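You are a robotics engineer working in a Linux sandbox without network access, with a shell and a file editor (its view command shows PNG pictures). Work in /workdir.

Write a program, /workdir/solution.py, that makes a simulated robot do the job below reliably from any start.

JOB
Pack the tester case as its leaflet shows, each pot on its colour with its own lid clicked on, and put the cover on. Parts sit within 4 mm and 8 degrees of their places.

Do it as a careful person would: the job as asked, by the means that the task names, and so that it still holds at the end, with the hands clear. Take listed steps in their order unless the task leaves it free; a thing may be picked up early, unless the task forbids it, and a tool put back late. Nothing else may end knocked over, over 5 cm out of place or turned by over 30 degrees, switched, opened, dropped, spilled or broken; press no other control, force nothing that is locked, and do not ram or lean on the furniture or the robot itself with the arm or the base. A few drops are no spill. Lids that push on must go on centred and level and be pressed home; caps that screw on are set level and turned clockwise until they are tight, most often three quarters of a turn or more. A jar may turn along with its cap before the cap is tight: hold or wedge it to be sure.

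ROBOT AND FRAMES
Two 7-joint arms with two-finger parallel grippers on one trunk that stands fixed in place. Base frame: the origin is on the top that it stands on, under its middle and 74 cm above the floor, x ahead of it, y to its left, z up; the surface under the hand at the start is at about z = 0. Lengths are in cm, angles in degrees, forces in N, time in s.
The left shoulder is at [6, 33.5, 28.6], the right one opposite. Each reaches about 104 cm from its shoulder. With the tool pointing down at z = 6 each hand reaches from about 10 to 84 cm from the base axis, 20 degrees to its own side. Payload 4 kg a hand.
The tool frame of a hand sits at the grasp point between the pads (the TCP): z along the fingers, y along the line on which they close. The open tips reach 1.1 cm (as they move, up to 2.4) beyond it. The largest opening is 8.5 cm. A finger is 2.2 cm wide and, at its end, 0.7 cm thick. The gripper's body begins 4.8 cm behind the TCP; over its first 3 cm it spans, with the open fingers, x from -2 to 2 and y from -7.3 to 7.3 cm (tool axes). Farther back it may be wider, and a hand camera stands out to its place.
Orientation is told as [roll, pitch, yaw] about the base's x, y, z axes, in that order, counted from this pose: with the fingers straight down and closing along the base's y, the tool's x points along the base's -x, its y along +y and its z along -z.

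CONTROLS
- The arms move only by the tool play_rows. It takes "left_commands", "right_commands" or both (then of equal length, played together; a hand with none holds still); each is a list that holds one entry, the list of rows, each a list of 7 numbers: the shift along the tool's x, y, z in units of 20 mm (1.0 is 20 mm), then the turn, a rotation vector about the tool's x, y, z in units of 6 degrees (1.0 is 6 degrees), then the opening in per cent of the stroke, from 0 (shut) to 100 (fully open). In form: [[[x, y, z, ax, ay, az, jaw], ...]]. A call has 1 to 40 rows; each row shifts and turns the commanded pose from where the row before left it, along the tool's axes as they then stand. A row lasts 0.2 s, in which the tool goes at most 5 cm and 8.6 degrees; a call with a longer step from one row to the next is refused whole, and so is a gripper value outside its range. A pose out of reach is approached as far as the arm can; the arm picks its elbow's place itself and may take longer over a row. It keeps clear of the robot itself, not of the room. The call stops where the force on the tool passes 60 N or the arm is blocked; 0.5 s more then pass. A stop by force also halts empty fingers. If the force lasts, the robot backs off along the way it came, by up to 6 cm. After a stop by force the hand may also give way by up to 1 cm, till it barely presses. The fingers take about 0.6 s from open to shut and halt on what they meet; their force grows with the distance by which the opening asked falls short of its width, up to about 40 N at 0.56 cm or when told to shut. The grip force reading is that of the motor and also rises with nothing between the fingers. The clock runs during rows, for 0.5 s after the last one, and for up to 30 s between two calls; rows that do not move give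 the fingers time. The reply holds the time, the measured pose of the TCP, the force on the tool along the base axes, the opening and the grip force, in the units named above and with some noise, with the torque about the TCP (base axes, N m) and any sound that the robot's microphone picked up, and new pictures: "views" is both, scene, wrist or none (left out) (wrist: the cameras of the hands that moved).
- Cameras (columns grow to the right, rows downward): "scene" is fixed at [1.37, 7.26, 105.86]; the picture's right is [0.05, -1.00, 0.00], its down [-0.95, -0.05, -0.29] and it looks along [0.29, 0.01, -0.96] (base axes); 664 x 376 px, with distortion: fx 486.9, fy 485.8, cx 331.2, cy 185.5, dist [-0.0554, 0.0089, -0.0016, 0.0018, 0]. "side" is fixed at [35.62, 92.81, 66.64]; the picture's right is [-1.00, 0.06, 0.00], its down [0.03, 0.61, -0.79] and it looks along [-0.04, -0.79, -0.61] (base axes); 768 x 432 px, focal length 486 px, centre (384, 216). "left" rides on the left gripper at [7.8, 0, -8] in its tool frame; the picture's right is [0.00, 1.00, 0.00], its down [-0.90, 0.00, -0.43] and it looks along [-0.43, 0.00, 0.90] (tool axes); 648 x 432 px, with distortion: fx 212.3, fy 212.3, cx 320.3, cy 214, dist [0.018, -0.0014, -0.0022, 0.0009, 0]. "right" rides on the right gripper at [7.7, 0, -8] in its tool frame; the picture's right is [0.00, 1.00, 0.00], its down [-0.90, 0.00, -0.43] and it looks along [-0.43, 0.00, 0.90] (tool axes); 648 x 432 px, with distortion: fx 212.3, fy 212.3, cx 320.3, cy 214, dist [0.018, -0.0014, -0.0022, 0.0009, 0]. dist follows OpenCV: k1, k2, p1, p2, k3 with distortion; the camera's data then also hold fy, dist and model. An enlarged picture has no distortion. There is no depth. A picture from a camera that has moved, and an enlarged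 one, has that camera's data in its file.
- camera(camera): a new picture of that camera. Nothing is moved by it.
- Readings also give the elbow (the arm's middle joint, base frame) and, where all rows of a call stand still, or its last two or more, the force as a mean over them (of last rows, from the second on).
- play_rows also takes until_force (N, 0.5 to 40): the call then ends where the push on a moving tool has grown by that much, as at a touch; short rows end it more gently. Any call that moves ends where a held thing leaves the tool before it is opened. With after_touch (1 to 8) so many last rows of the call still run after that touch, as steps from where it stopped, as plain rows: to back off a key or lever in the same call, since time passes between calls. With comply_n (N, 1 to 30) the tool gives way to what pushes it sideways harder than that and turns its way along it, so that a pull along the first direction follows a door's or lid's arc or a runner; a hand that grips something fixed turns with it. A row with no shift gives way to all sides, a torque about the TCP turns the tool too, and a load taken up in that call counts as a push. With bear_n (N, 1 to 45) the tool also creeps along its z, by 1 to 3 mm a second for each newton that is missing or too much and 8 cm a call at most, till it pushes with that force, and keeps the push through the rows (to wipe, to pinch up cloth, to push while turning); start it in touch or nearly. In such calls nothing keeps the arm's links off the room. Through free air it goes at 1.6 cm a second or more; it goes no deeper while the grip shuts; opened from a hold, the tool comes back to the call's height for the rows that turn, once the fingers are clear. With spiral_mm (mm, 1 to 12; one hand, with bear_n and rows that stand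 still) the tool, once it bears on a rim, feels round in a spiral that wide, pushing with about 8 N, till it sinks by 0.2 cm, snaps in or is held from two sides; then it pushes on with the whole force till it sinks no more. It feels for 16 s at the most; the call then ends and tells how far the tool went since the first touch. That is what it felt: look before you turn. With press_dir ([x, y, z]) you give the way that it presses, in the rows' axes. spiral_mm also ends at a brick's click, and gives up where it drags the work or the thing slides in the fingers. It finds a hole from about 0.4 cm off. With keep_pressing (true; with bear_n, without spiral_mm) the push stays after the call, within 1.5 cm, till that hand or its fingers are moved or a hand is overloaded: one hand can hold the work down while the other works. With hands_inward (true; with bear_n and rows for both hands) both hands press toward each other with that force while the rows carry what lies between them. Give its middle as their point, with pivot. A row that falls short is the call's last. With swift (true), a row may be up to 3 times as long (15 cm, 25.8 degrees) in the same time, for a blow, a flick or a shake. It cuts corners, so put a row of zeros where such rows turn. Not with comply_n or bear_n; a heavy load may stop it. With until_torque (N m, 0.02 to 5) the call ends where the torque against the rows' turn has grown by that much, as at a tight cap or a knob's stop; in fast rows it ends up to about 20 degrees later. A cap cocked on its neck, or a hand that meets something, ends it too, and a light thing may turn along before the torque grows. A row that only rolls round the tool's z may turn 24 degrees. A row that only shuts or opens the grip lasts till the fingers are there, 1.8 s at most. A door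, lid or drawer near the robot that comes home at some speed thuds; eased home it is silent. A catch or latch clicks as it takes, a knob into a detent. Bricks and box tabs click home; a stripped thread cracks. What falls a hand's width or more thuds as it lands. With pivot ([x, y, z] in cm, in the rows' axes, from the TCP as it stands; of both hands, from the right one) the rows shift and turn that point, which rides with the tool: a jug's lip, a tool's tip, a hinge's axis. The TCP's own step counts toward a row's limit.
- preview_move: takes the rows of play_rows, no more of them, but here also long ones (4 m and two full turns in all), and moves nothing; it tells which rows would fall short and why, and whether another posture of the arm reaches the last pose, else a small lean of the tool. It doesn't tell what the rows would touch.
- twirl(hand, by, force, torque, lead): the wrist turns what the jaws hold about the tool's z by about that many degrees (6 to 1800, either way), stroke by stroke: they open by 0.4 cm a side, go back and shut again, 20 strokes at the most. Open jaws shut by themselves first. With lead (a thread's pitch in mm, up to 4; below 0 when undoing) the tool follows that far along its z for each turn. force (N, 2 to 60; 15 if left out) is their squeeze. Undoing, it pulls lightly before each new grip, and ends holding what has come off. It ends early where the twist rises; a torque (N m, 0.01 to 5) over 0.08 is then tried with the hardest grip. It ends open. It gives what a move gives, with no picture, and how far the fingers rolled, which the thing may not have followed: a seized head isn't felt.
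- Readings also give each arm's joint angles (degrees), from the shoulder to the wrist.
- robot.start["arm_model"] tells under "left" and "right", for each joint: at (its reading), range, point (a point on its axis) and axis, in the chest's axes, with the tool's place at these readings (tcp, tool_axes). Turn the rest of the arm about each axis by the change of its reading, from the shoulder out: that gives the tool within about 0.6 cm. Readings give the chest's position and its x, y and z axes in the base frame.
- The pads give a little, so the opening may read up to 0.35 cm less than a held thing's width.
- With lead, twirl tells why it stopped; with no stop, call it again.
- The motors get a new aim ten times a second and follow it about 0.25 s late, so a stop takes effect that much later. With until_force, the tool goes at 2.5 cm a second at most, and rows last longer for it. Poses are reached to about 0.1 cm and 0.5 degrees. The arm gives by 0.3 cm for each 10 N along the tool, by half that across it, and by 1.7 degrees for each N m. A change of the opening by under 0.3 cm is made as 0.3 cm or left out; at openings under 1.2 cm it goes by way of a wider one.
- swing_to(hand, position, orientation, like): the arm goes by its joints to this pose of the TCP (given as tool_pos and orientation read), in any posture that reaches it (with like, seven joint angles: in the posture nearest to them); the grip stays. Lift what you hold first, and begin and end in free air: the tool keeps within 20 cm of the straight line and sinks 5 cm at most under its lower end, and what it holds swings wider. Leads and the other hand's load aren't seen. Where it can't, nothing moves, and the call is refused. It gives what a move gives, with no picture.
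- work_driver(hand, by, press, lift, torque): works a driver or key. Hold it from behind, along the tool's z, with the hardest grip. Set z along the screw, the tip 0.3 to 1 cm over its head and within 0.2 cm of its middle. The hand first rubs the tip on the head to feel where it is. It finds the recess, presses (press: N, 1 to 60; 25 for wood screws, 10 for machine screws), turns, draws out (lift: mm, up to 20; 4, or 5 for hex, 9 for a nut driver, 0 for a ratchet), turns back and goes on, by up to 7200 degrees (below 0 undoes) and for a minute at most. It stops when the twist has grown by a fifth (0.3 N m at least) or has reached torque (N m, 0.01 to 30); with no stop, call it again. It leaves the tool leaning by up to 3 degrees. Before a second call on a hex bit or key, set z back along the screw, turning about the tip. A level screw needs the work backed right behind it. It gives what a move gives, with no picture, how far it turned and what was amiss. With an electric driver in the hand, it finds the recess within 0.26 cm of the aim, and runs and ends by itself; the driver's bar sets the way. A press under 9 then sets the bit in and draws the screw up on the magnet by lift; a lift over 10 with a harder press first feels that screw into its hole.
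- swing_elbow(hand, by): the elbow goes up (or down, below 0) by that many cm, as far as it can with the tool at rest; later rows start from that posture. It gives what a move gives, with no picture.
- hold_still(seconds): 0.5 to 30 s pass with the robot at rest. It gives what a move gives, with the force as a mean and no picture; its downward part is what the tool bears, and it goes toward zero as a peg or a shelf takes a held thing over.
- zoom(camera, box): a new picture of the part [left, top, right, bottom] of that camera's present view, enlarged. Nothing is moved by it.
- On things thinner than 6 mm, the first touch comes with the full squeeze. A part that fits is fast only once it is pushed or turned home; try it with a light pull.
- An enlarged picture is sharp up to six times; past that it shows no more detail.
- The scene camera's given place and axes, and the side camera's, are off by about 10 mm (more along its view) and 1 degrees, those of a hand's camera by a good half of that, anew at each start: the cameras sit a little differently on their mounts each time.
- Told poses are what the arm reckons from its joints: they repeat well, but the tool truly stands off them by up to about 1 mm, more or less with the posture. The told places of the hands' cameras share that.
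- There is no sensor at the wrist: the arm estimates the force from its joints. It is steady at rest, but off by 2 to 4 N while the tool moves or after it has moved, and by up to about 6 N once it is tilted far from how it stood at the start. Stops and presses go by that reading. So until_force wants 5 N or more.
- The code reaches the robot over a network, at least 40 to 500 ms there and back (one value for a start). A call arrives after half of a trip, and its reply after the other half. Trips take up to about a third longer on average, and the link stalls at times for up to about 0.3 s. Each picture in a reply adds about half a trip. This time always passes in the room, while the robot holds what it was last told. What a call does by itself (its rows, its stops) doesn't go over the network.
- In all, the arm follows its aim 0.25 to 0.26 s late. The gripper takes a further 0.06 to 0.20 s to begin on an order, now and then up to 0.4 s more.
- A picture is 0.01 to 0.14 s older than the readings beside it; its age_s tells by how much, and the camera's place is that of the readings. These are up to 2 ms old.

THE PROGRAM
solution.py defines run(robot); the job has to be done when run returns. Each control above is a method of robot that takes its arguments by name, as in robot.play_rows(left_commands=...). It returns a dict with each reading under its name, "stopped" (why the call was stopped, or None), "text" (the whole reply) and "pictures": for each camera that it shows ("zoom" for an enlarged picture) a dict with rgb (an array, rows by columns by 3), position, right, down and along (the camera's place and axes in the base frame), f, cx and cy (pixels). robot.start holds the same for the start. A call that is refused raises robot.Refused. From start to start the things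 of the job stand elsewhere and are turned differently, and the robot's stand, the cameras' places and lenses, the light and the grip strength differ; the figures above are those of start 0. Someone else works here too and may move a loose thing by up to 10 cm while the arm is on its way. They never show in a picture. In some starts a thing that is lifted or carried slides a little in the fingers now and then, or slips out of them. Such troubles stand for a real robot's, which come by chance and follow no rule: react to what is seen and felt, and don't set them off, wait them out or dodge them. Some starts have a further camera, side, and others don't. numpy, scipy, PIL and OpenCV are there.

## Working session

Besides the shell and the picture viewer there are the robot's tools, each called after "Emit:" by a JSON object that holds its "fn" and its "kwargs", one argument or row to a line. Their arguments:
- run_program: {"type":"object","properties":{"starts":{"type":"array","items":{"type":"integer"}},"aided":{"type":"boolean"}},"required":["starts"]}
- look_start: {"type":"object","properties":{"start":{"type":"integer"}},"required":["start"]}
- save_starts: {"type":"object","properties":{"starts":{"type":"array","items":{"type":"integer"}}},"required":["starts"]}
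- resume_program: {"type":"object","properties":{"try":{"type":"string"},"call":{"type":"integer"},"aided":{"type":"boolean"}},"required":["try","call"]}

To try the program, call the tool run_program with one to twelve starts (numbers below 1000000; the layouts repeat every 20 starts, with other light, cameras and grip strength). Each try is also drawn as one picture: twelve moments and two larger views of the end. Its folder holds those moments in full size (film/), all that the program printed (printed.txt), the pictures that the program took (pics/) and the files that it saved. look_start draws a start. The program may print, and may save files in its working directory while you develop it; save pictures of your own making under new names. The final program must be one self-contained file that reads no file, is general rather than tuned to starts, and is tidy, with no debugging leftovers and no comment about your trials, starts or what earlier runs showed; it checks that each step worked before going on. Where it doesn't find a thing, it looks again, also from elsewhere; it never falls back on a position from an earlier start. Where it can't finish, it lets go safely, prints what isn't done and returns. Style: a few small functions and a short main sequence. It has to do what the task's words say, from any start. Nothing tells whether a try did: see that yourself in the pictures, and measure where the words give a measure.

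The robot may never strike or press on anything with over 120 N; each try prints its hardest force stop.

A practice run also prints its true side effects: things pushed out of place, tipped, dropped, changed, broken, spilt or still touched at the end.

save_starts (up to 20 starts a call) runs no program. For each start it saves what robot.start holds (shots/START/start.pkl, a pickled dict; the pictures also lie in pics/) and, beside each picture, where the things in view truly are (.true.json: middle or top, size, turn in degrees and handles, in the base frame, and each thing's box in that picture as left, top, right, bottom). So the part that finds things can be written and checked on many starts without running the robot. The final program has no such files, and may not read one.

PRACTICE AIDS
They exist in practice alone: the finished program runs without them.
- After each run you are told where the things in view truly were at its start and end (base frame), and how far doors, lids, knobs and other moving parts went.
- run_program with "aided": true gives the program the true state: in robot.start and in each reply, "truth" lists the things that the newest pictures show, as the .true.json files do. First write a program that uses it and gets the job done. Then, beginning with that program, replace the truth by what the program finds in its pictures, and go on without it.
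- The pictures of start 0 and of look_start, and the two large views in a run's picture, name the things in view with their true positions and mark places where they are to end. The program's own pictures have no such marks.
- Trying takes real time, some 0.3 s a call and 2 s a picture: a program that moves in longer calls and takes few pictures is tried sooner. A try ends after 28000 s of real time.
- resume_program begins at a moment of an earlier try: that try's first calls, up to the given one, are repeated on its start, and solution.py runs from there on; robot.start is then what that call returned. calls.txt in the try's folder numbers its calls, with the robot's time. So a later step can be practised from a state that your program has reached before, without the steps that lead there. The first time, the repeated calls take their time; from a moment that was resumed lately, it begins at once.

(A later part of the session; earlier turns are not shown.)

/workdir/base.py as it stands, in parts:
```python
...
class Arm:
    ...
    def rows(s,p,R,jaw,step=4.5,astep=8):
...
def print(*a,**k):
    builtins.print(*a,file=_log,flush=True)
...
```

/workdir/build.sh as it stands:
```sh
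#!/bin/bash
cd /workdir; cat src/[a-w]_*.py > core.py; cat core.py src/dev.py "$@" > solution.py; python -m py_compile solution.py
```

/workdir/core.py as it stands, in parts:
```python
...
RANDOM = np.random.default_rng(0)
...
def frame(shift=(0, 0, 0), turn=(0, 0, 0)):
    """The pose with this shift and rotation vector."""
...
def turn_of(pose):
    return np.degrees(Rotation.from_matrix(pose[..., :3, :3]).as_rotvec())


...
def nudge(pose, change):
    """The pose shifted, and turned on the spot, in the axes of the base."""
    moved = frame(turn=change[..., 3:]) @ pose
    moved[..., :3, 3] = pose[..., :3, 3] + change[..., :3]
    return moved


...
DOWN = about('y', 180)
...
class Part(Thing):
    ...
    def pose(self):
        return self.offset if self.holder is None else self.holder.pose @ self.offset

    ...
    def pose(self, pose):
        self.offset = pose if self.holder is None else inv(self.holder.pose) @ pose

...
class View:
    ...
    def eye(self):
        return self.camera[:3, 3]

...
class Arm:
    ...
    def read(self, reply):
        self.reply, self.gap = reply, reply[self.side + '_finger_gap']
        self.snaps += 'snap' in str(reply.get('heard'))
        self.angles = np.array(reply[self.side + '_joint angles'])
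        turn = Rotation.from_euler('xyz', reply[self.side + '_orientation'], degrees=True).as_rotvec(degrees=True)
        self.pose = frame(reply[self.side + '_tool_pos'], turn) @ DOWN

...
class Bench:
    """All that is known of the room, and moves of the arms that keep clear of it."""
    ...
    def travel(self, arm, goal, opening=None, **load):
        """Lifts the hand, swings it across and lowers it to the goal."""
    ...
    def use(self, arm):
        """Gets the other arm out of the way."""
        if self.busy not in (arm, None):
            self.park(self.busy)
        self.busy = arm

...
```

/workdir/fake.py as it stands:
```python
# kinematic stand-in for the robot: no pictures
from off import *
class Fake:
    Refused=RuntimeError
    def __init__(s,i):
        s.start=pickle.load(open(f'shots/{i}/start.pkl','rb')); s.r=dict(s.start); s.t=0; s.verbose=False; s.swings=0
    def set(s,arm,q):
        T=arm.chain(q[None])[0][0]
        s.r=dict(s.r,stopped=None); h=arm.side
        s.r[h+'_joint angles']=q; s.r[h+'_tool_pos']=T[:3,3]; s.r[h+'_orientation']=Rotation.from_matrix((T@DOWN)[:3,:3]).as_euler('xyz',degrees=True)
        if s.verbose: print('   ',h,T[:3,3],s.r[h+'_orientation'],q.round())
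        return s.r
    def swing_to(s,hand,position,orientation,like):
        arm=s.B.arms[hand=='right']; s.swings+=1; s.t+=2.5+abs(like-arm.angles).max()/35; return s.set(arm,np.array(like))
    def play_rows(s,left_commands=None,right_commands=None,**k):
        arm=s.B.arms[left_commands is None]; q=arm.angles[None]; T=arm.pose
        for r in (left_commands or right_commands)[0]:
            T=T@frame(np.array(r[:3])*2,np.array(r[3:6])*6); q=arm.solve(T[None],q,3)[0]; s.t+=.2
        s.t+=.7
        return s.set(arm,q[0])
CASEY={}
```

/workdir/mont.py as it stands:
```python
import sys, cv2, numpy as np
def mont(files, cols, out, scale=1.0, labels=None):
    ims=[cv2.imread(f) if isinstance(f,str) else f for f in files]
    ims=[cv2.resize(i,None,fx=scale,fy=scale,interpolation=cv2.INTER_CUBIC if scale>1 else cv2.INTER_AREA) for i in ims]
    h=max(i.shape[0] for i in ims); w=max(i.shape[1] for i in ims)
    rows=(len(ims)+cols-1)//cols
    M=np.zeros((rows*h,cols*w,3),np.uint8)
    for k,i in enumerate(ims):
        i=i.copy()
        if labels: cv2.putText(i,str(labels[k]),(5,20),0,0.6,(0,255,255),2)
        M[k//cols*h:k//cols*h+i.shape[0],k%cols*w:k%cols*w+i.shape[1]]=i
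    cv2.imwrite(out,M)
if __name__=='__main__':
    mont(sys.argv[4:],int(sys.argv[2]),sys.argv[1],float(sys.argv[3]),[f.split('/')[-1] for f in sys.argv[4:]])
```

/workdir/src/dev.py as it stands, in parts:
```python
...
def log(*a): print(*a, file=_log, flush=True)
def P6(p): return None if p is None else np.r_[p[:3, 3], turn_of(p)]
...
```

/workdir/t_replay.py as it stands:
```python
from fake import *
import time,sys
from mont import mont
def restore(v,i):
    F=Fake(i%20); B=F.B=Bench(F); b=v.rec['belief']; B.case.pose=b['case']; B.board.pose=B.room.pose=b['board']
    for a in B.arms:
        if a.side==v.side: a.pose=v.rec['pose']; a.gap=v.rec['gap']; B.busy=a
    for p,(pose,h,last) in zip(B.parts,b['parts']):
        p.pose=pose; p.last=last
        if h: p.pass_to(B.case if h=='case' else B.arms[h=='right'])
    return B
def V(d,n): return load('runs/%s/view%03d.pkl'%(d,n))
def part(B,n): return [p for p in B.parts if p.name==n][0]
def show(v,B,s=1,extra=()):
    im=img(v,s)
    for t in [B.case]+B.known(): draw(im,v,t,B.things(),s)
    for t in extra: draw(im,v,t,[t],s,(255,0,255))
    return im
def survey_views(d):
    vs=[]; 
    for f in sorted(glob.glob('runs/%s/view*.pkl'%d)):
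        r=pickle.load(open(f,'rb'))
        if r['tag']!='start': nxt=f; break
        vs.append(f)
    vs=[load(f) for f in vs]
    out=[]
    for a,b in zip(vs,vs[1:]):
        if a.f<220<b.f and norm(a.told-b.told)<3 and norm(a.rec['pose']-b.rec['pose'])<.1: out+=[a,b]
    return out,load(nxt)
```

```bash
cd /workdir && f(){ grep -vE "look [0-9]|  view " runs/013_start$1/log.txt | sed -n "/^PART $2/,\$p" | sed 's/stopped in row.*//' | cut -c1-180 | head -$3; echo; }; f 25 "orange lid 1" 45 | tail -32; f 20 "swatch book 0" 32 | tail -24; f 22 "cover 0" 30 | tail -16
```

```text
   sight  [ 0.1   0.07 -0.12] [-1. -1.  1.] [ 0.87 89.18  0.98] TRUE-err [-0.06 -0.02  0.19] tilt 1/0
  [218] 451.4 play_ r n=2 {'until_force': 8} [38.47, 18.29, 9.46] [-0.7, 1.2, 90.6] F [-0.5, -2.7, -0.6] gap 3.8  
   sight  [-0.    0.02  0.03] [-0. -1.  0.] [ 0.94 89.52  0.99] TRUE-err [-0.06 -0.01  0.11] tilt 1/1
  [221] 455.5 play_ r n=10 {'until_force': 6} [38.48, 18.37, 8.69] [-1.1, 1.5, 90.5] F [-1.7, -1.8, 0.4] gap 3.8 
   proud 0.81 hold [   0.06    0.06    2.15 -127.61  126.18   -3.38] [ 0.94 89.52  0.99] case [31.66 15.41  0.04  0.    0.   -0.25] [ 0.79 23.81  1.  ]
  [222] 456.4 play_ r n=2  [38.46, 18.35, 9.54] [-1.2, 1.5, 90.6] F [-0.5, -0.8, -0.3] gap 3.8  
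  [223] 457.4 play_ r n=2 {'until_force': 8} [38.58, 18.35, 9.47] [-1.2, 2.2, 90.0] F [-0.5, 0.9, 0.4] gap 3.8  
   sight  [ 0.01 -0.   -0.01] [1. 3. 1.] [ 0.92 88.43  0.98] TRUE-err [-0.03 -0.    0.13] tilt 3/6
  [226] 460.7 play_ r n=10 {'until_force': 6} [38.51, 18.32, 8.68] [-0.1, -0.9, 91.6] F [-0.9, -1.3, 1.1] gap 3.8 
   proud 0.79 hold [   0.07    0.05    2.14  128.64 -124.99   -0.7 ] [ 0.92 88.43  0.98] case [31.67 15.43  0.05  0.    0.   -0.21] [ 0.81 26.52  1.  ]
  [227] 461.7 play_ r n=2  [38.47, 18.29, 9.59] [-0.1, -1.0, 91.6] F [-1.0, -1.8, 0.3] gap 3.8  
  [228] 462.7 play_ r n=2 {'until_force': 8} [38.55, 18.19, 9.47] [-0.1, -1.0, 91.6] F [0.0, -1.5, -0.1] gap 3.8  
   sight  [ 0.01 -0.02 -0.02] [ 0.  5. -0.] [ 0.93 85.9   0.98] TRUE-err [-0.08 -0.05  0.15] tilt 4/5
  [231] 467.4 play_ r n=11 {'until_force': 6} [38.53, 18.22, 8.68] [0.1, -5.1, 91.1] F [-0.7, -1.0, 0.2] gap 3.8 
   proud 0.85 hold [   0.07    0.04    2.12  126.3  -122.89   -6.21] [ 0.93 85.9   0.98] case [31.67 15.43  0.01  0.    0.   -0.29] [ 0.8 22.5  1. ]
  [232] 468.3 play_ r n=2  [38.47, 18.17, 9.42] [0.1, -5.1, 91.1] F [0.5, -1.1, -0.2] gap 3.8  
  [233] 469.3 play_ r n=2 {'until_force': 8} [38.55, 18.11, 9.54] [0.2, -5.5, 91.2] F [0.5, -1.2, -0.2] gap 3.8  
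   sight  [0.04 0.06 0.09] [-0.  2.  0.] [ 0.9  85.39  0.96] TRUE-err [-0.05  0.01  0.14] tilt 2/4
  [236] 473.1 play_ r n=12 {'until_force': 6} [38.35, 18.08, 8.71] [-0.5, -7.5, 91.3] F [0.4, -2.0, 0.7] gap 3.8 
   proud 0.8 hold [   0.11    0.09    2.2   125.26 -121.62   -8.22] [ 0.9  85.39  0.96] case [31.65 15.4   0.01  0.    0.   -0.23] [ 0.82 21.06  1.  ]
  [237] 474.0 play_ r n=2  [38.35, 18.07, 9.5] [0.2, -7.4, 91.2] F [-1.5, -2.0, -0.3] gap 3.8  
TROUBLE it does not go in
  [238] 475.1 play_ r n=2  [38.33, 18.01, 10.61] [0.2, -7.4, 91.2] F [-0.4, -0.8, -1.3] gap 3.8  
  [239] 486.2 swing r n=0  [47.02, 10.29, 10.63] [-0.1, -7.4, -58.9] F [0.7, -0.8, -1.3] gap 3.8  
  [240] 487.2 play_ r n=2  [47.02, 10.29, 10.62] [-0.1, -7.4, -58.9] F [0.8, -0.7, -1.3] gap 3.8  
   sight  [-0.02  0.   -0.06] [-0.  1.  0.] [ 0.94 84.97  0.98] TRUE-err [-0.    0.18  0.08] tilt 1/2
  [243] 490.4 play_ r n=5 {'until_force': 8} [46.97, 10.26, 5.17] [0.2, -8.1, -58.7] F [-0.9, -1.3, 0.8] gap 3.8  
   sight  [ 0.03  0.01 -0.09] [-0.  1.  0.] [ 0.85 84.29  0.98] TRUE-err [0.06 0.27 0.12] tilt 1/1
  [246] 494.1 play_ r n=11 {'until_force': 6} [47.03, 10.28, 3.75] [-0.8, -9.0, -58.5] F [-1.5, -1.8, 1.2] gap 3.8 
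   proud 0.2 hold [   0.12    0.11    2.05  124.25 -120.64   -8.81] [ 0.85 84.29  0.98] case [31.65 15.4   0.01  0.    0.   -0.23] [ 0.82 21.06  1.  ]
  [247] 495.0 play_ r n=1  [47.03, 10.27, 3.73] [-0.8, -9.0, -58.5] F [-1.0, -1.8, 0.3] gap 4.28  

  [433] 1028.6 play_ l n=2  [28.18, 15.38, 10.97] [0.2, -0.2, -90.3] F [1.0, 2.4, 0.2] gap 3.01  
   sight  [-0.07 -0.03 -0.11] [0. 0. 0.] [  0.98 248.67   0.79] TRUE-err [-0.07 -0.02  0.04] tilt 0/0
  [436] 1035.7 play_ l n=4 {'until_force': 8} [28.09, 15.34, 7.7] [0.2, -0.2, -90.3] F [2.6, 0.8, 1.8] gap 3.01  
   sight  [-0.03  0.02 -0.03] [ 0. -0. -0.] [  0.98 248.71   0.8 ] TRUE-err [-0.04 -0.09  0.1 ] tilt 0/0
  [439] 1042.2 play_ l n=10 {'until_force': 6} [28.23, 15.25, 6.86] [0.8, -0.3, -89.4] F [1.0, 1.9, 0.3] gap 3.01 
   proud 0.46 hold [  -0.03   -0.03    2.3  -179.55    0.07    0.27] [  0.98 248.71   0.8 ] case [31.76 15.29  0.1   0.    0.    0.42] [ 0.77 28.34  1.  ]
  [440] 1043.3 play_ l n=2  [28.18, 15.25, 7.73] [0.8, -0.3, -89.4] F [1.8, 1.3, -1.1] gap 3.01  
  [441] 1044.5 play_ l n=2 {'until_force': 8} [28.2, 15.24, 7.7] [0.2, 0.1, -89.4] F [2.4, 1.2, -1.2] gap 3.01  
   sight  [ 0.06 -0.02  0.03] [ 0. -0.  0.] [  0.99 248.91   0.8 ] TRUE-err [-0.05 -0.02  0.07] tilt 0/0
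  [444] 1049.8 play_ l n=9 {'until_force': 6} [28.19, 15.41, 6.89] [0.3, -0.3, -90.0] F [1.3, 0.5, 2.3] gap 3.01 
   proud 0.46 hold [   0.03   -0.06    2.33 -179.52    0.03    0.14] [  0.99 248.91   0.8 ] case [31.75 15.33  0.1   0.    0.    0.37] [ 0.79 30.09  1.  ]
  [445] 1051.0 play_ l n=2  [28.18, 15.39, 7.75] [0.3, -0.4, -90.0] F [0.7, 1.4, -1.1] gap 3.01  
  [446] 1052.1 play_ l n=2 {'until_force': 8} [28.2, 15.28, 7.75] [0.7, 0.2, -89.4] F [0.3, 2.4, 0.0] gap 3.01  
   sight  [-0.01 -0.02  0.02] [0. 0. 0.] [  0.98 248.84   0.79] TRUE-err [-0.05 -0.09 -0.  ] tilt 0/0
  [449] 1058.2 play_ l n=10 {'until_force': 6} [28.07, 15.29, 6.89] [0.8, -0.2, -89.4] F [2.1, 1.0, 1.8] gap 3.01 
   proud 0.45 hold [   0.02   -0.08    2.35 -179.49   -0.03    0.19] [  0.98 248.84   0.79] case [31.76 15.31  0.09  0.    0.    0.36] [ 0.79 30.06  1.  ]
  [450] 1059.4 play_ l n=2  [28.04, 15.21, 7.73] [0.8, -0.3, -89.4] F [1.7, 0.6, -0.8] gap 3.01  
  [451] 1060.5 play_ l n=2 {'until_force': 8} [28.23, 15.35, 7.74] [0.2, 0.0, -89.9] F [2.2, 1.2, -0.1] gap 3.01  
   sight  [ 0.    0.01 -0.01] [ 0.  0. -0.] [  0.98 248.7    0.79] TRUE-err [-0.03 -0.03  0.1 ] tilt 0/0
  [454] 1067.0 play_ l n=10 {'until_force': 6} [28.32, 15.11, 6.87] [0.8, -0.3, -89.4] F [1.1, 1.2, 1.3] gap 3.01 
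   proud 0.43 hold [   0.02   -0.07    2.34 -179.4     0.02    0.35] [  0.98 248.7    0.79] case [31.75 15.32  0.1   0.    0.    0.34] [ 0.78 30.08  1.  ]
  [455] 1068.2 play_ l n=2  [28.27, 15.14, 7.77] [0.8, -0.3, -89.5] F [2.0, 1.3, -1.9] gap 3.01  
TROUBLE it does not go in

  [425] 887.2 play_ l n=15 {'until_force': 6} [26.81, 10.28, 10.83] [-0.5, 11.9, -90.1] F [-1.2, 0.2, -1.7] gap 1.58 
   proud -0.08 hold [ -0.99  -0.04   4.68   0.13 168.26  -0.55] [  0.82 113.5    0.31] case [26.67 10.34  0.12  0.    0.    0.16] [ 0.7  53.2   0.32]
  [426] 888.1 play_ l n=1  [26.82, 10.27, 10.84] [-0.5, 11.8, -90.1] F [-0.2, -0.2, -0.2] gap 2.08  
  [427] 889.5 play_ l n=4  [26.71, 9.69, 19.85] [-0.5, 11.8, -90.0] F [-0.4, 0.5, -0.8] gap 2.08  
   check cover 1.58 0.84 [  0.06  -0.05   5.79   0.36  -0.22 -89.98] [0. 0. 6.] [ 0.73 30.08  0.48]
PART cover 1 [ 26.7   10.33   5.97   0.36  -0.22 -89.89]
  [429] 893.6 swing l n=0  [26.6, 10.31, 19.76] [0.5, 0.4, -90.1] F [0.8, -0.5, -0.3] gap 2.08  
  [430] 894.5 play_ l n=2  [26.72, 10.37, 19.75] [0.3, -0.4, -89.5] F [0.4, -0.3, -1.3] gap 4.69  
   found cover 1.58 [26.67 10.28  5.94] tilt 0.0 moved 0.07 TRUE-err [-0.13 -0.02 -0.06] tilt 0/0
  [432] 899.6 play_ l n=2  [26.58, 10.22, 19.65] [0.5, 0.3, -90.1] F [0.5, 0.2, -0.9] gap 2.97  
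  [433] 903.8 play_ l n=7 {'until_force': 8} [26.55, 10.3, 10.83] [0.5, 0.3, -90.0] F [0.1, -0.3, -0.4] gap 2.97  
  [434] 904.9 play_ l n=1  [26.6, 10.32, 10.84] [0.6, 0.3, -90.1] F [-0.3, 0.6, -0.3] gap 1.58  
  [435] 906.1 play_ l n=3  [26.61, 10.36, 16.89] [0.5, 0.4, -90.0] F [-0.1, -0.6, -5.2] gap 1.58  
  [436] 906.9 swing l n=0  [26.55, 10.44, 16.76] [0.1, 0.1, -90.0] F [0.2, -0.5, -3.9] gap 1.58  
  [437] 907.9 play_ l n=2  [26.72, 10.39, 16.87] [0.1, 0.1, -90.0] F [-1.1, 0.1, -4.2] gap 1.58  
```

```bash
cd /workdir && cat > tmp/s8.py <<'E'
import sys; sys.path.insert(0,'/workdir')
from t_replay import *
vs,nxt=survey_views('013_start20'); B=restore(nxt,20)
print([ (v.file[-7:-4],v.side) for v in vs])
ims=[]
for v in vs[1::2]:
    v.arm.mount=[x for x in [nxt]+[V('013_start20',k) for k in range(21,60,4)] if x.side==v.side][0].arm.mount
    ims.append(show(v,B))
while len(ims)%2: ims.append(ims[0]*0)
cv2.imwrite('tmp/a.png',np.vstack([np.hstack(ims[k:k+2]) for k in range(0,len(ims),2)]))
E
python tmp/s8.py
```

```text
[('007', 'right'), ('008', 'right'), ('009', 'right'), ('010', 'right'), ('015', 'left'), ('016', 'left'), ('017', 'left'), ('018', 'left'), ('019', 'left'), ('020', 'left')]Traceback (most recent call last):
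  File "/workdir/tmp/s8.py", line 7, in <module>
    v.arm.mount=[x for x in [nxt]+[V('013_start20',k) for k in range(21,60,4)] if x.side==v.side][0].arm.mount
                ~~~~~~~~~~~~~~~~~~~~~~~~~~~~~~~~~~~~~~~~~~~~~~~~~~~~~~~~~~~~~~~~~~~~~~~~~~~~~~~~~^^^
IndexError: list index out of range
```

```bash
cd /workdir; head -c 1500 runs/013_start20/calls.txt; grep -n "stopped in row" runs/013_start20/log.txt | head -2
```

```text
1 11.1 s swing_to
2 12.2 s play_rows
3 12.5 s camera
4 18.3 s swing_to
5 19.4 s play_rows
6 24.3 s swing_to
7 25.4 s play_rows
8 25.7 s zoom
9 30.4 s swing_to
10 31.5 s play_rows
11 31.8 s zoom
12 36.5 s swing_to
13 37.7 s play_rows
14 38.0 s zoom
15 42.5 s swing_to
16 43.6 s play_rows
17 43.9 s zoom
18 48.4 s swing_to
19 49.6 s play_rows
20 49.9 s camera
21 50.2 s zoom
22 52.8 s swing_to
23 54.0 s play_rows
24 54.2 s camera
25 54.6 s zoom
26 58.2 s swing_to
27 59.4 s play_rows
28 63.9 s swing_to
29 65.0 s play_rows
30 65.3 s zoom
31 69.5 s swing_to
32 70.7 s play_rows
33 71.0 s zoom
34 76.2 s swing_to
35 77.3 s play_rows
36 77.7 s zoom
37 82.1 s swing_to
38 83.2 s play_rows
39 83.5 s zoom
40 86.4 s swing_to
41 87.6 s play_rows
42 87.8 s camera
43 88.3 s zoom
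44 92.4 s swing_to
45 93.5 s play_rows
46 93.8 s camera
47 94.2 s zoom
48 97.4 s swing_to
49 98.6 s play_rows
50 98.9 s camera
51 99.3 s zoom
52 134.1 s swing_to
53 135.3 s play_rows
54 135.5 s zoom
55 138.1 s play_rows
56 142.5 s play_rows
57 144.2 s play_rows
58 145.6 s play_rows
59 155.9 s swing_to
60 157.2 s play_rows
61 157.5 s camera
62 157.9 s zoom
63 160.7 s play_rows
64 160.9 s camera
65 161.4 s zoom
66 165.2 s play_rows
67 166.8 s play_rows
68 168.4 s play_rows
69 168.7 s zoom
70 177.3 s swing_to
71 178.4 s play_rows
72 178.7 s zoom
73 182.2 s play_rows
74 186.5 s play_rows
75 188.2 s play_rows
76 189.6 s play_rows
77 194.9 s swing_to
78 196.1 s play_rows
79 196.3 s camera
80 196.8 s zoom
81 199.6 s play_rows
892:  [66] 165.2 play_ l n=14 {'until_force': 6} [38.57, 23.45, 6.06] [0.2, 0.5, 44.5] F [0.8, 1.9, 2.9] gap 3.57 stopped in row 14 (left hand): the force on the tool changed by as much as was asked; the commanded pose now lies on the row's line, as far along as the tool got 
117:  [84] 204.4 play_ l n=15 {'until_force': 6} [38.31, 17.76, 6.32] [0.6, -14.7, 60.4] F [1.6, 0.8, 2.9] gap 3.57 stopped in row 15 (left hand): the force on the tool changed by as much as was asked; the commanded pose now lies on the row's line, as far along as the tool got 
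```

```bash
cd /workdir && cat > tmp/x_track.py <<'E'

def run(robot):
    bench = Bench(robot); arm = bench.arms[0]; bench.use(arm)
    goal = frame([28, 15, 16], [0, 0, -90]) @ DOWN
    bench.travel(arm, goal)
    C = [np.eye(4)]; base = arm.pose; q0 = arm.angles
    def go(tag, d, n=1, **o):
        d = np.array(d, float); rows = []
        for k in range(n):
            cur = C[0] @ base; new = nudge(cur, d / n); s = inv(cur) @ new; C[0] = new @ inv(base)
            rows.append([*(s[:3, 3] / 2), *(turn_of(s) / 6), 100])
        arm.read(robot.play_rows(left_commands=[rows], **o))
        want = C[0] @ base
        log(tag, 'cmd', P6(want)[:3] - base[:3, 3], turn_of(C[0]), 'err', arm.pose[:3, 3] - want[:3, 3], turn_of(arm.pose @ inv(want)), 'q', arm.angles - q0)
    for k in range(3):
        go('down', [0, 0, -2, 0, 0, 0], 4); go('down', [0, 0, -1, 0, 0, 0], 5, until_force=8); go('still', [0] * 6); go('up  ', [0, 0, 3, 0, 0, 0], 2)
    for ax, st in ((0, .05), (1, .05), (5, .2), (3, .2)):
        for sg in (1,) * 7 + (-1,) * 7:
            go('ax%d' % ax, sg * st * np.eye(6)[ax])
    for k in range(8):
        go('side', np.r_[RANDOM.normal(0, .1, 2), 3, 0, 0, RANDOM.normal(0, .4)], 2); go('down', [0, 0, -2, 0, 0, 0], 4); go('down', [0, 0, -1, 0, 0, 0], 5, until_force=8)
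E
./build.sh tmp/x_track.py
```

```text
(no output)
```

Emit:
{"fn": "run_program", "kwargs": {
  "starts": [20]
}}

```text
start 20: the program crashed; ended at 0 s after 0 calls; force stops 0; side effects: none; picture: runs/014_start20/film.png
truly, at the start (base frame, cm): red tester middle [32.7, -11.7, 2.9], turned -72.0 degrees; orange tester middle [10.4, 15.1, 2.0], turned -40.0 degrees; yellow tester middle [13.6, -23.1, 2.0], turned -15.0 degrees; green tester middle [9.1, 2.3, 2.0], turned 30.0 degrees; blue tester middle [35.6, -1.6, 2.9], turned 72.0 degrees; purple tester middle [14.5, -13.7, 2.0], turned -28.0 degrees; mini roller middle [51.5, 10.0, 3.4], turned 137.0 degrees; mini brush middle [45.7, 26.8, 1.5], turned -88.0 degrees; mini roller middle [45.0, 1.9, 3.4], turned -4.0 degrees; mini brush middle [50.7, 26.8, 1.5], turned -93.0 degrees; swatch book middle [45.0, 46.1, 1.6], turned -36.0 degrees; case cover middle [27.5, 45.0, 5.0], turned 92.0 degrees; red lid middle [33.3, -22.0, 1.5], turned -25.0 degrees; orange lid middle [42.5, -25.4, 1.5], turned -161.0 degrees; yellow lid middle [43.1, -4.3, 1.5], turned -92.0 degrees; green lid middle [44.5, -10.6, 1.5], turned 51.0 degrees
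truly, at the end (base frame, cm): red tester middle [32.7, -11.7, 2.9], turned -72.0 degrees; orange tester middle [10.4, 15.1, 2.0], turned -40.0 degrees; yellow tester middle [13.6, -23.1, 2.0], turned -15.0 degrees; green tester middle [9.1, 2.3, 2.0], turned 30.0 degrees; blue tester middle [35.6, -1.6, 2.9], turned 72.0 degrees; purple tester middle [14.5, -13.7, 2.0], turned -28.0 degrees; mini roller middle [51.5, 10.0, 3.4], turned 137.0 degrees; mini brush middle [45.7, 26.8, 1.5], turned -88.0 degrees; mini roller middle [45.0, 1.9, 3.4], turned -4.0 degrees; mini brush middle [50.7, 26.8, 1.5], turned -93.0 degrees; swatch book middle [45.0, 46.1, 1.6], turned -36.0 degrees; case cover middle [27.5, 45.0, 5.0], turned 92.0 degrees; red lid middle [33.3, -22.0, 1.5], turned -25.0 degrees; orange lid middle [42.5, -25.4, 1.5], turned -161.0 degrees; yellow lid middle [43.1, -4.3, 1.5], turned -92.0 degrees; green lid middle [44.5, -10.6, 1.5], turned 51.0 degrees
Traceback (most recent call last):
  File "solution.py", line 1335, in run
    bench = Bench(robot); arm = bench.arms[0]; bench.use(arm)
  File "solution.py", line 1304, in _bench
    _binit(self, robot); BENCH.append(self)
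    ~~~~~~^^^^^^^^^^^^^
  File "solution.py", line 654, in __init__
    self.arms, self.busy = [Arm(robot, 'left'), Arm(robot, 'right')], None
                            ~~~^^^^^^^^^^^^^^^
  File "solution.py", line 555, in __init__
    view = View(picture, self)
  File "solution.py", line 1297, in _view
    truth=getattr(SPY[0], 'last', {}).get('truth') if 'last' in SPY[0].__dict__ else None, call=SPY[0].n,
                                                                ^^^^^^^^^^^^^^^
AttributeError: 'NoneType' object has no attribute '__dict__'. Did you mean: '__dir__'?
```

```bash
cd /workdir && sed -i 's/^def run(robot):/def _run(robot):/' tmp/x_track.py && ./build.sh tmp/x_track.py
```

```text
(no output)
```

Emit:
{"fn": "run_program", "kwargs": {
  "starts": [20],
  "aided": true
}}

```text
start 20: the program ran to its end; ended at 123 s after 94 calls; force stops 0; side effects: none; picture: runs/015_start20/film.png
truly, at the start (base frame, cm): red tester middle [32.7, -11.7, 2.9], turned -72.0 degrees; orange tester middle [10.4, 15.1, 2.0], turned -40.0 degrees; yellow tester middle [13.6, -23.1, 2.0], turned -15.0 degrees; green tester middle [9.1, 2.3, 2.0], turned 30.0 degrees; blue tester middle [35.6, -1.6, 2.9], turned 72.0 degrees; purple tester middle [14.5, -13.7, 2.0], turned -28.0 degrees; mini roller middle [51.5, 10.0, 3.4], turned 137.0 degrees; mini brush middle [45.7, 26.8, 1.5], turned -88.0 degrees; mini roller middle [45.0, 1.9, 3.4], turned -4.0 degrees; mini brush middle [50.7, 26.8, 1.5], turned -93.0 degrees; swatch book middle [45.0, 46.1, 1.6], turned -36.0 degrees; case cover middle [27.5, 45.0, 5.0], turned 92.0 degrees; red lid middle [33.3, -22.0, 1.5], turned -25.0 degrees; orange lid middle [42.5, -25.4, 1.5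], turned -161.0 degrees; yellow lid middle [43.1, -4.3, 1.5], turned -92.0 degrees; green lid middle [44.5, -10.6, 1.5], turned 51.0 degrees
truly, at the end (base frame, cm): red tester middle [32.7, -11.7, 2.9], turned -72.0 degrees; orange tester middle [10.4, 15.1, 2.0], turned -40.0 degrees; yellow tester middle [13.6, -23.1, 2.0], turned -15.0 degrees; green tester middle [9.1, 2.3, 2.0], turned 30.0 degrees; blue tester middle [35.6, -1.6, 2.9], turned 72.0 degrees; purple tester middle [14.5, -13.7, 2.0], turned -28.0 degrees; mini roller middle [51.5, 10.0, 3.4], turned 137.0 degrees; mini brush middle [45.7, 26.8, 1.5], turned -88.0 degrees; mini roller middle [45.0, 1.9, 3.4], turned -4.0 degrees; mini brush middle [50.7, 26.8, 1.5], turned -93.0 degrees; swatch book middle [45.0, 46.1, 1.6], turned -36.0 degrees; case cover middle [27.5, 45.0, 5.0], turned 92.0 degrees; red lid middle [33.3, -22.0, 1.5], turned -25.0 degrees; orange lid middle [42.5, -25.4, 1.5], turned -161.0 degrees; yellow lid middle [43.1, -4.3, 1.5], turned -92.0 degrees; green lid middle [44.5, -10.6, 1.5], turned 51.0 degrees
```

```bash
cd /workdir && grep " cmd " runs/015_start20/log.txt | cut -c1-200
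```

```text
down cmd [ 0.  0. -2.] [ 0. -0.  0.] err [-0.01  0.08 -0.02] [-0. -0. -0.] q [ 0.3  2.7  0.3  2.   0.5 -4.6 -0.5]
down cmd [ 0.  0. -3.] [ 0. -0.  0.] err [0.03 0.   0.03] [ 0. -0. -0.] q [ 0.6  4.1  0.5  2.8  0.9 -6.7 -0.9]
still cmd [ 0.  0. -3.] [ 0. -0.  0.] err [ 0.02  0.01 -0.06] [-0. -0. -0.] q [ 0.6  4.2  0.5  2.9  0.9 -7.  -0.9]
up   cmd [0. 0. 0.] [ 0. -0.  0.] err [-0.04  0.03 -0.01] [-0.  -0.1 -0. ] q [ 0.3 -0.1  0.3  0.2 -0.1 -0.1  0. ]
down cmd [ 0.  0. -2.] [ 0. -0.  0.] err [-0.01  0.02 -0.01] [-0. -0. -0.] q [ 0.6  2.7  0.5  2.   0.5 -4.5 -0.5]
down cmd [ 0.  0. -3.] [ 0. -0.  0.] err [0.03 0.   0.01] [-0. -0. -0.] q [-1.3  4.3 -1.8  2.7  1.8 -6.8 -2. ]
still cmd [ 0.  0. -3.] [ 0. -0.  0.] err [0.03 0.   0.03] [-0. -0. -0.] q [-1.3  4.2 -1.8  2.7  1.8 -6.8 -2. ]
up   cmd [0. 0. 0.] [ 0. -0.  0.] err [0.   0.02 0.07] [-0.1 -0.1  0. ] q [-1.8  0.  -2.1  0.   0.5  0.  -0.7]
down cmd [ 0.  0. -2.] [ 0. -0.  0.] err [-0.07  0.04 -0.04] [-0. -0. -0.] q [-1.3  2.8 -1.8  2.   1.3 -4.5 -1.5]
down cmd [ 0.  0. -3.] [ 0. -0.  0.] err [ 0.02 -0.02 -0.05] [-0. -0. -0.] q [-1.   4.3 -1.5  2.8  1.7 -6.9 -1.9]
still cmd [ 0.  0. -3.] [ 0. -0.  0.] err [ 0.02 -0.02 -0.03] [-0. -0. -0.] q [-1.   4.2 -1.5  2.8  1.7 -6.9 -1.9]
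up   cmd [0. 0. 0.] [ 0. -0.  0.] err [-0.06  0.03 -0.01] [-0.  -0.1 -0. ] q [-1.6  0.  -1.8  0.1  0.5 -0.1 -0.6]
ax0 cmd [0.05 0.   0.  ] [ 0. -0.  0.] err [ 0.05  0.04 -0.05] [ 0. -0. -0.] q [-1.7  0.2 -1.8  0.   0.5 -0.1 -0.4]
ax0 cmd [0.1 0.  0. ] [ 0. -0.  0.] err [-0.01  0.04 -0.05] [-0. -0. -0.] q [-1.7  0.2 -1.8  0.   0.5 -0.1 -0.4]
ax0 cmd [0.15 0.   0.  ] [ 0. -0.  0.] err [-0.06  0.04 -0.05] [-0. -0. -0.] q [-1.7  0.2 -1.8  0.   0.5 -0.1 -0.4]
ax0 cmd [0.2 0.  0. ] [ 0. -0.  0.] err [-0.    0.06 -0.06] [-0. -0. -0.] q [-1.8  0.3 -1.7 -0.1  0.5 -0.1 -0.3]
ax0 cmd [0.25 0.   0.  ] [ 0. -0.  0.] err [-0.01  0.04 -0.  ] [-0. -0. -0.] q [-1.8  0.3 -1.7 -0.3  0.5  0.1 -0.2]
ax0 cmd [0.3 0.  0. ] [ 0. -0.  0.] err [-0.07  0.04 -0.01] [-0. -0. -0.] q [-1.8  0.3 -1.7 -0.3  0.5  0.1 -0.2]
ax0 cmd [0.35 0.   0.  ] [ 0. -0.  0.] err [-0.01  0.04 -0.  ] [-0. -0. -0.] q [-1.9  0.4 -1.7 -0.4  0.5  0.1 -0.1]
ax0 cmd [0.3 0.  0. ] [ 0. -0.  0.] err [ 0.03  0.04 -0.  ] [-0. -0. -0.] q [-1.9  0.4 -1.7 -0.4  0.5  0.1 -0.1]
ax0 cmd [0.25 0.   0.  ] [ 0. -0.  0.] err [-0.02  0.04 -0.  ] [ 0. -0. -0.] q [-1.8  0.3 -1.7 -0.3  0.5  0.1 -0.3]
ax0 cmd [0.2 0.  0. ] [ 0. -0.  0.] err [0.04 0.03 0.01] [ 0. -0. -0.] q [-1.8  0.3 -1.7 -0.3  0.5  0.1 -0.2]
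ax0 cmd [0.15 0.   0.  ] [ 0. -0.  0.] err [-0.03 -0.01  0.02] [-0. -0. -0.] q [-1.7  0.2 -1.8 -0.2  0.5  0.  -0.4]
ax0 cmd [0.1 0.  0. ] [ 0. -0.  0.] err [ 0.03 -0.01  0.02] [-0. -0. -0.] q [-1.7  0.2 -1.7 -0.2  0.5  0.  -0.4]
ax0 cmd [0.05 0.   0.  ] [ 0. -0.  0.] err [-0.02 -0.03 -0.02] [-0. -0. -0.] q [-1.5  0.2 -1.8 -0.1  0.5  0.  -0.6]
ax0 cmd [0. 0. 0.] [ 0. -0.  0.] err [ 0.04 -0.03 -0.01] [-0. -0. -0.] q [-1.6  0.2 -1.8 -0.1  0.5  0.  -0.6]
ax1 cmd [0.   0.05 0.  ] [ 0. -0.  0.] err [ 0.03  0.03 -0.02] [-0. -0. -0.] q [-1.7  0.1 -1.8  0.   0.4  0.  -0.4]
ax1 cmd [0.  0.1 0. ] [ 0. -0.  0.] err [ 0.03 -0.03 -0.02] [-0. -0. -0.] q [-1.7  0.1 -1.8  0.   0.4  0.  -0.4]
ax1 cmd [0.   0.15 0.  ] [ 0. -0.  0.] err [-0.01  0.01  0.01] [-0. -0. -0.] q [-1.8  0.  -1.7  0.2  0.4 -0.1 -0.3]
ax1 cmd [0.  0.2 0. ] [ 0. -0.  0.] err [-0.01 -0.05  0.01] [-0. -0. -0.] q [-1.8  0.  -1.7  0.2  0.4 -0.1 -0.3]
ax1 cmd [0.   0.25 0.  ] [ 0. -0.  0.] err [-0.01  0.03 -0.02] [ 0. -0. -0.] q [-1.9 -0.1 -1.7  0.3  0.4 -0.1 -0.1]
ax1 cmd [0.  0.3 0. ] [ 0. -0.  0.] err [-0.01 -0.02 -0.01] [ 0. -0. -0.] q [-1.9 -0.1 -1.7  0.3  0.4 -0.1 -0.1]
ax1 cmd [0.   0.35 0.  ] [ 0. -0.  0.] err [ 0.03  0.04 -0.02] [-0. -0. -0.] q [-2.1 -0.1 -1.6  0.3  0.3 -0.1  0.2]
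ax1 cmd [0.  0.3 0. ] [ 0. -0.  0.] err [ 0.03  0.08 -0.02] [-0. -0. -0.] q [-2.1 -0.1 -1.6  0.3  0.4 -0.1  0.2]
ax1 cmd [0.   0.25 0.  ] [ 0. -0.  0.] err [-0.03  0.02 -0.02] [-0. -0. -0.] q [-1.8 -0.1 -1.7  0.3  0.4 -0.1 -0.2]
ax1 cmd [0.  0.2 0. ] [ 0. -0.  0.] err [-0.03  0.08 -0.02] [-0. -0. -0.] q [-1.8 -0.1 -1.7  0.3  0.4 -0.1 -0.1]
ax1 cmd [0.   0.15 0.  ] [ 0. -0.  0.] err [ 0.01  0.02 -0.03] [-0. -0. -0.] q [-1.7  0.  -1.7  0.2  0.4 -0.1 -0.3]
ax1 cmd [0.  0.1 0. ] [ 0. -0.  0.] err [ 0.01  0.08 -0.03] [-0. -0. -0.] q [-1.7  0.  -1.7  0.2  0.4 -0.1 -0.3]
ax1 cmd [0.   0.05 0.  ] [ 0. -0.  0.] err [ 0.02 -0.   -0.02] [-0. -0. -0.] q [-1.6  0.1 -1.8  0.1  0.5 -0.1 -0.5]
ax1 cmd [0. 0. 0.] [ 0. -0.  0.] err [ 0.02  0.06 -0.03] [ 0. -0. -0.] q [-1.6  0.1 -1.8  0.1  0.4 -0.1 -0.5]
ax5 cmd [-0.  0.  0.] [-0.  -0.   0.2] err [ 0.02  0.06 -0.03] [-0.   0.   0.3] q [-1.5  0.1 -1.7  0.1  0.4 -0.1 -0.9]
ax5 cmd [-0. -0.  0.] [-0.   0.   0.4] err [ 0.02  0.06 -0.03] [-0.   0.   0.1] q [-1.5  0.1 -1.7  0.1  0.4 -0.1 -0.9]
ax5 cmd [-0. -0.  0.] [-0.   0.   0.6] err [ 0.02  0.06 -0.03] [-0.   0.  -0.1] q [-1.5  0.1 -1.7  0.1  0.4 -0.1 -0.9]
ax5 cmd [-0.  0.  0.] [-0.   0.   0.8] err [ 0.01  0.06 -0.03] [-0.   0.   0.2] q [-1.5  0.1 -1.6  0.1  0.4 -0.1 -1.4]
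ax5 cmd [-0.  0.  0.] [-0.  0.  1.] err [ 0.02  0.06 -0.03] [-0. -0. -0.] q [-1.5  0.1 -1.6  0.1  0.4 -0.1 -1.4]
ax5 cmd [-0.  0.  0.] [-0.   0.   1.2] err [ 0.01  0.06 -0.03] [-0.  -0.   0.3] q [-1.4  0.1 -1.5  0.1  0.4 -0.1 -1.9]
ax5 cmd [-0.  0.  0.] [-0.   0.   1.4] err [ 0.02  0.06 -0.03] [-0.  -0.   0.1] q [-1.4  0.1 -1.5  0.1  0.4 -0.1 -1.9]
ax5 cmd [-0.  0.  0.] [-0.   0.   1.2] err [ 0.02  0.06 -0.03] [-0.  -0.   0.3] q [-1.4  0.1 -1.5  0.1  0.4 -0.1 -1.9]
ax5 cmd [-0.  0.  0.] [-0.  0.  1.] err [ 0.01  0.06 -0.03] [-0.  -0.   0.5] q [-1.4  0.1 -1.5  0.1  0.4 -0.1 -1.9]
ax5 cmd [-0.  0.  0.] [-0.   0.   0.8] err [ 0.02  0.06 -0.04] [-0.  -0.   0.2] q [-1.5  0.1 -1.6  0.1  0.4 -0.1 -1.4]
ax5 cmd [-0.  0.  0.] [-0.   0.   0.6] err [ 0.01  0.06 -0.04] [-0.  -0.   0.4] q [-1.5  0.1 -1.6  0.1  0.4 -0.1 -1.4]
ax5 cmd [-0.  0.  0.] [-0.   0.   0.4] err [ 0.02  0.06 -0.04] [-0.  -0.   0.1] q [-1.5  0.1 -1.7  0.1  0.4 -0.1 -0.9]
ax5 cmd [-0.  0.  0.] [-0.   0.   0.2] err [ 0.01  0.06 -0.04] [-0.  -0.   0.3] q [-1.5  0.1 -1.7  0.1  0.4 -0.1 -0.9]
ax5 cmd [-0.  0.  0.] [0. 0. 0.] err [ 0.01  0.06 -0.04] [-0.  -0.   0.5] q [-1.5  0.1 -1.7  0.1  0.4 -0.1 -0.9]
ax3 cmd [-0.  0.  0.] [0.2 0.  0. ] err [ 0.01  0.06 -0.04] [-0.2 -0.   0.5] q [-1.5  0.1 -1.7  0.1  0.4 -0.1 -0.9]
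ax3 cmd [-0.  0.  0.] [0.4 0.  0. ] err [ 0.06 -0.01 -0.02] [-0.  -0.3  0.1] q [-0.9  0.2 -1.7 -0.1  1.2  0.  -1.7]
ax3 cmd [-0.  0.  0.] [0.6 0.  0. ] err [ 0.05 -0.01 -0.03] [-0.2 -0.3  0.1] q [-1.   0.2 -1.7 -0.1  1.2  0.  -1.7]
ax3 cmd [-0.  0.  0.] [0.8 0.  0. ] err [ 0.06 -0.03 -0.02] [ 0.1 -0.2  0.1] q [-0.6  0.5 -1.7 -0.4  1.6  0.5 -2.4]
ax3 cmd [-0.  0.  0.] [1. 0. 0.] err [ 0.06 -0.02 -0.03] [-0.1 -0.2  0.1] q [-0.6  0.5 -1.7 -0.4  1.6  0.5 -2.4]
ax3 cmd [-0.  0.  0.] [1.2 0.  0. ] err [ 0.06 -0.02 -0.03] [-0.3 -0.2  0.1] q [-0.6  0.5 -1.7 -0.4  1.6  0.5 -2.4]
ax3 cmd [-0.  0.  0.] [1.4 0.  0. ] err [ 0.06 -0.03 -0.03] [-0.  -0.1  0.1] q [-0.2  0.8 -1.6 -0.8  2.   1.  -3. ]
ax3 cmd [-0.  0.  0.] [1.2 0.  0. ] err [ 0.06 -0.03 -0.03] [ 0.2 -0.1  0.1] q [-0.2  0.8 -1.6 -0.8  2.   1.  -3. ]
ax3 cmd [-0.  0.  0.] [1. 0. 0.] err [ 0.07 -0.01 -0.03] [-0.1 -0.2  0.1] q [-0.6  0.5 -1.6 -0.4  1.6  0.5 -2.4]
ax3 cmd [-0.  0.  0.] [0.8 0.  0. ] err [ 0.06 -0.02 -0.03] [ 0.1 -0.2  0.1] q [-0.6  0.5 -1.6 -0.4  1.6  0.5 -2.4]
ax3 cmd [-0.  0.  0.] [0.6 0.  0. ] err [ 0.06 -0.02 -0.03] [ 0.3 -0.2  0.1] q [-0.6  0.5 -1.6 -0.4  1.6  0.5 -2.4]
ax3 cmd [-0.  0.  0.] [0.4 0.  0. ] err [ 0.06  0.01 -0.04] [-0.  -0.3  0.1] q [-0.9  0.2 -1.7  0.   1.2  0.  -1.7]
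ax3 cmd [-0.  0.  0.] [0.2 0.  0. ] err [ 0.06 -0.01 -0.03] [ 0.2 -0.3  0.1] q [-0.9  0.2 -1.7 -0.1  1.2  0.  -1.8]
ax3 cmd [-0.  0.  0.] [0. 0. 0.] err [ 0.04  0.01 -0.04] [-0.1 -0.4  0.2] q [-1.3  0.  -1.7  0.3  0.7 -0.5 -1.1]
side cmd [-0.05  0.01  3.  ] [0.   0.   0.76] err [-0.03  0.02 -0.  ] [-0.09 -0.5  -0.05] q [-1.5 -3.8 -1.8 -2.7 -0.2  6.2 -0.7]
down cmd [-0.05  0.01  1.  ] [0.   0.   0.76] err [-0.02 -0.01 -0.03] [ 0.   -0.4  -0.06] q [-1.3 -1.4 -1.7 -0.7  0.3  1.9 -1.3]
down cmd [-0.05  0.01  0.  ] [0.   0.   0.76] err [-0.02  0.03  0.03] [ 0.   -0.4  -0.06] q [-1.1 -0.2 -1.6  0.3  0.7 -0.3 -1.7]
side cmd [-0.06  0.04  3.  ] [0.   0.   0.85] err [-0.05  0.05 -0.01] [-0.09 -0.5   0.35] q [-1.5 -3.9 -1.6 -2.7 -0.3  6.2 -1. ]
down cmd [-0.06  0.04  1.  ] [ 0.   -0.    0.85] err [-0.02  0.07 -0.02] [ 0.01 -0.4   0.25] q [-1.2 -1.4 -1.5 -0.6  0.3  1.8 -1.6]
down cmd [-0.06  0.04  0.  ] [ 0.   -0.    0.85] err [-0.    0.07 -0.  ] [ 0.01 -0.4   0.35] q [-1.  -0.2 -1.4  0.4  0.6 -0.4 -2. ]
side cmd [-0.02 -0.13  3.  ] [ 0.  -0.   1.2] err [-0.01 -0.    0.06] [-0.09 -0.5  -0.  ] q [-1.2 -3.7 -1.6 -3.  -0.2  6.4 -1.4]
down cmd [-0.02 -0.13  1.  ] [ 0.  -0.   1.2] err [-0.05  0.06  0.01] [ 0.01 -0.4  -0.  ] q [-1.  -1.4 -1.5 -0.8  0.3  2.  -1.9]
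down cmd [-0.02 -0.13  0.  ] [ 0.  -0.   1.2] err [-0.05  0.06 -0.02] [ 0.01 -0.4  -0.  ] q [-0.7 -0.1 -1.4  0.2  0.7 -0.4 -2.3]
side cmd [ 0.04 -0.31  3.  ] [ 0.   -0.    1.98] err [-0.05  0.08  0.02] [-0.09 -0.4   0.02] q [-0.8 -3.5 -1.4 -3.1 -0.2  6.3 -2.4]
down cmd [ 0.04 -0.31  1.  ] [ 0.   -0.    1.98] err [-0.03  0.01 -0.02] [ 0.01 -0.4   0.02] q [-0.5 -1.1 -1.3 -1.1  0.3  1.9 -3. ]
down cmd [ 0.04 -0.31  0.  ] [ 0.   -0.    1.98] err [-0.05  0.02 -0.03] [ 0.01 -0.4   0.02] q [-0.4  0.1 -1.2 -0.1  0.6 -0.3 -3.4]
side cmd [ 0.03 -0.45  3.  ] [ 0.   -0.    1.94] err [-0.03  0.08  0.03] [-0.09 -0.4   0.06] q [-0.6 -3.4 -1.4 -3.3 -0.2  6.4 -2.6]
down cmd [ 0.03 -0.45  1.  ] [ 0.   -0.    1.94] err [-0.02  0.06 -0.05] [ 0.01 -0.3   0.06] q [-0.3 -1.  -1.3 -1.2  0.3  1.9 -3.2]
down cmd [ 0.03 -0.45  0.  ] [ 0.   -0.    1.94] err [-0.11  0.04 -0.05] [ 0.01 -0.3  -0.04] q [-0.1  0.2 -1.2 -0.1  0.7 -0.3 -3.6]
side cmd [ 0.1  -0.51  3.  ] [ 0.   -0.    2.19] err [-0.05  0.06  0.1 ] [-0.19 -0.21  0.32] q [-0.7 -3.3 -1.2 -3.6 -0.7  6.7 -2.5]
down cmd [ 0.1  -0.51  1.  ] [ 0.   -0.    2.19] err [-0.03  0.03 -0.04] [-0.2  -0.01  0.31] q [-0.5 -0.8 -1.1 -1.4 -0.2  2.1 -2.9]
down cmd [ 0.1  -0.51  0.  ] [ 0.   -0.    2.19] err [-0.03  0.   -0.01] [-0.2  -0.01  0.31] q [-0.3  0.4 -1.  -0.4  0.1 -0.1 -3.3]
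side cmd [ 0.09 -0.43  3.  ] [ 0.   -0.    2.16] err [-0.06  0.06  0.01] [-0.3  -0.11  0.34] q [-0.8 -3.3 -1.  -3.4 -0.7  6.5 -2.2]
down cmd [ 0.09 -0.43  1.  ] [ 0.   -0.    2.16] err [-0.07  0.04 -0.01] [-0.2  -0.01  0.34] q [-0.5 -0.9 -1.  -1.3 -0.3  2.1 -2.8]
down cmd [ 0.09 -0.43  0.  ] [ 0.   -0.    2.16] err [-0.04  0.01  0.03] [-0.2  -0.01  0.34] q [-0.3  0.3 -0.9 -0.4  0.   0.  -3.1]
side cmd [ 0.14 -0.35  3.  ] [ 0.   -0.    2.27] err [-0.09  0.08 -0.02] [-0.3  -0.11  0.23] q [-0.8 -3.3 -0.9 -3.3 -0.8  6.4 -2. ]
down cmd [ 0.14 -0.35  1.  ] [ 0.   -0.    2.27] err [-0.03  0.02 -0.  ] [-0.2  -0.01  0.23] q [-0.5 -0.9 -0.8 -1.4 -0.3  2.2 -2.6]
down cmd [ 0.14 -0.35  0.  ] [ 0.   -0.    2.27] err [-0.14  0.03 -0.03] [-0.2  -0.01  0.23] q [-0.3  0.3 -0.7 -0.2  0.  -0.1 -3. ]
```

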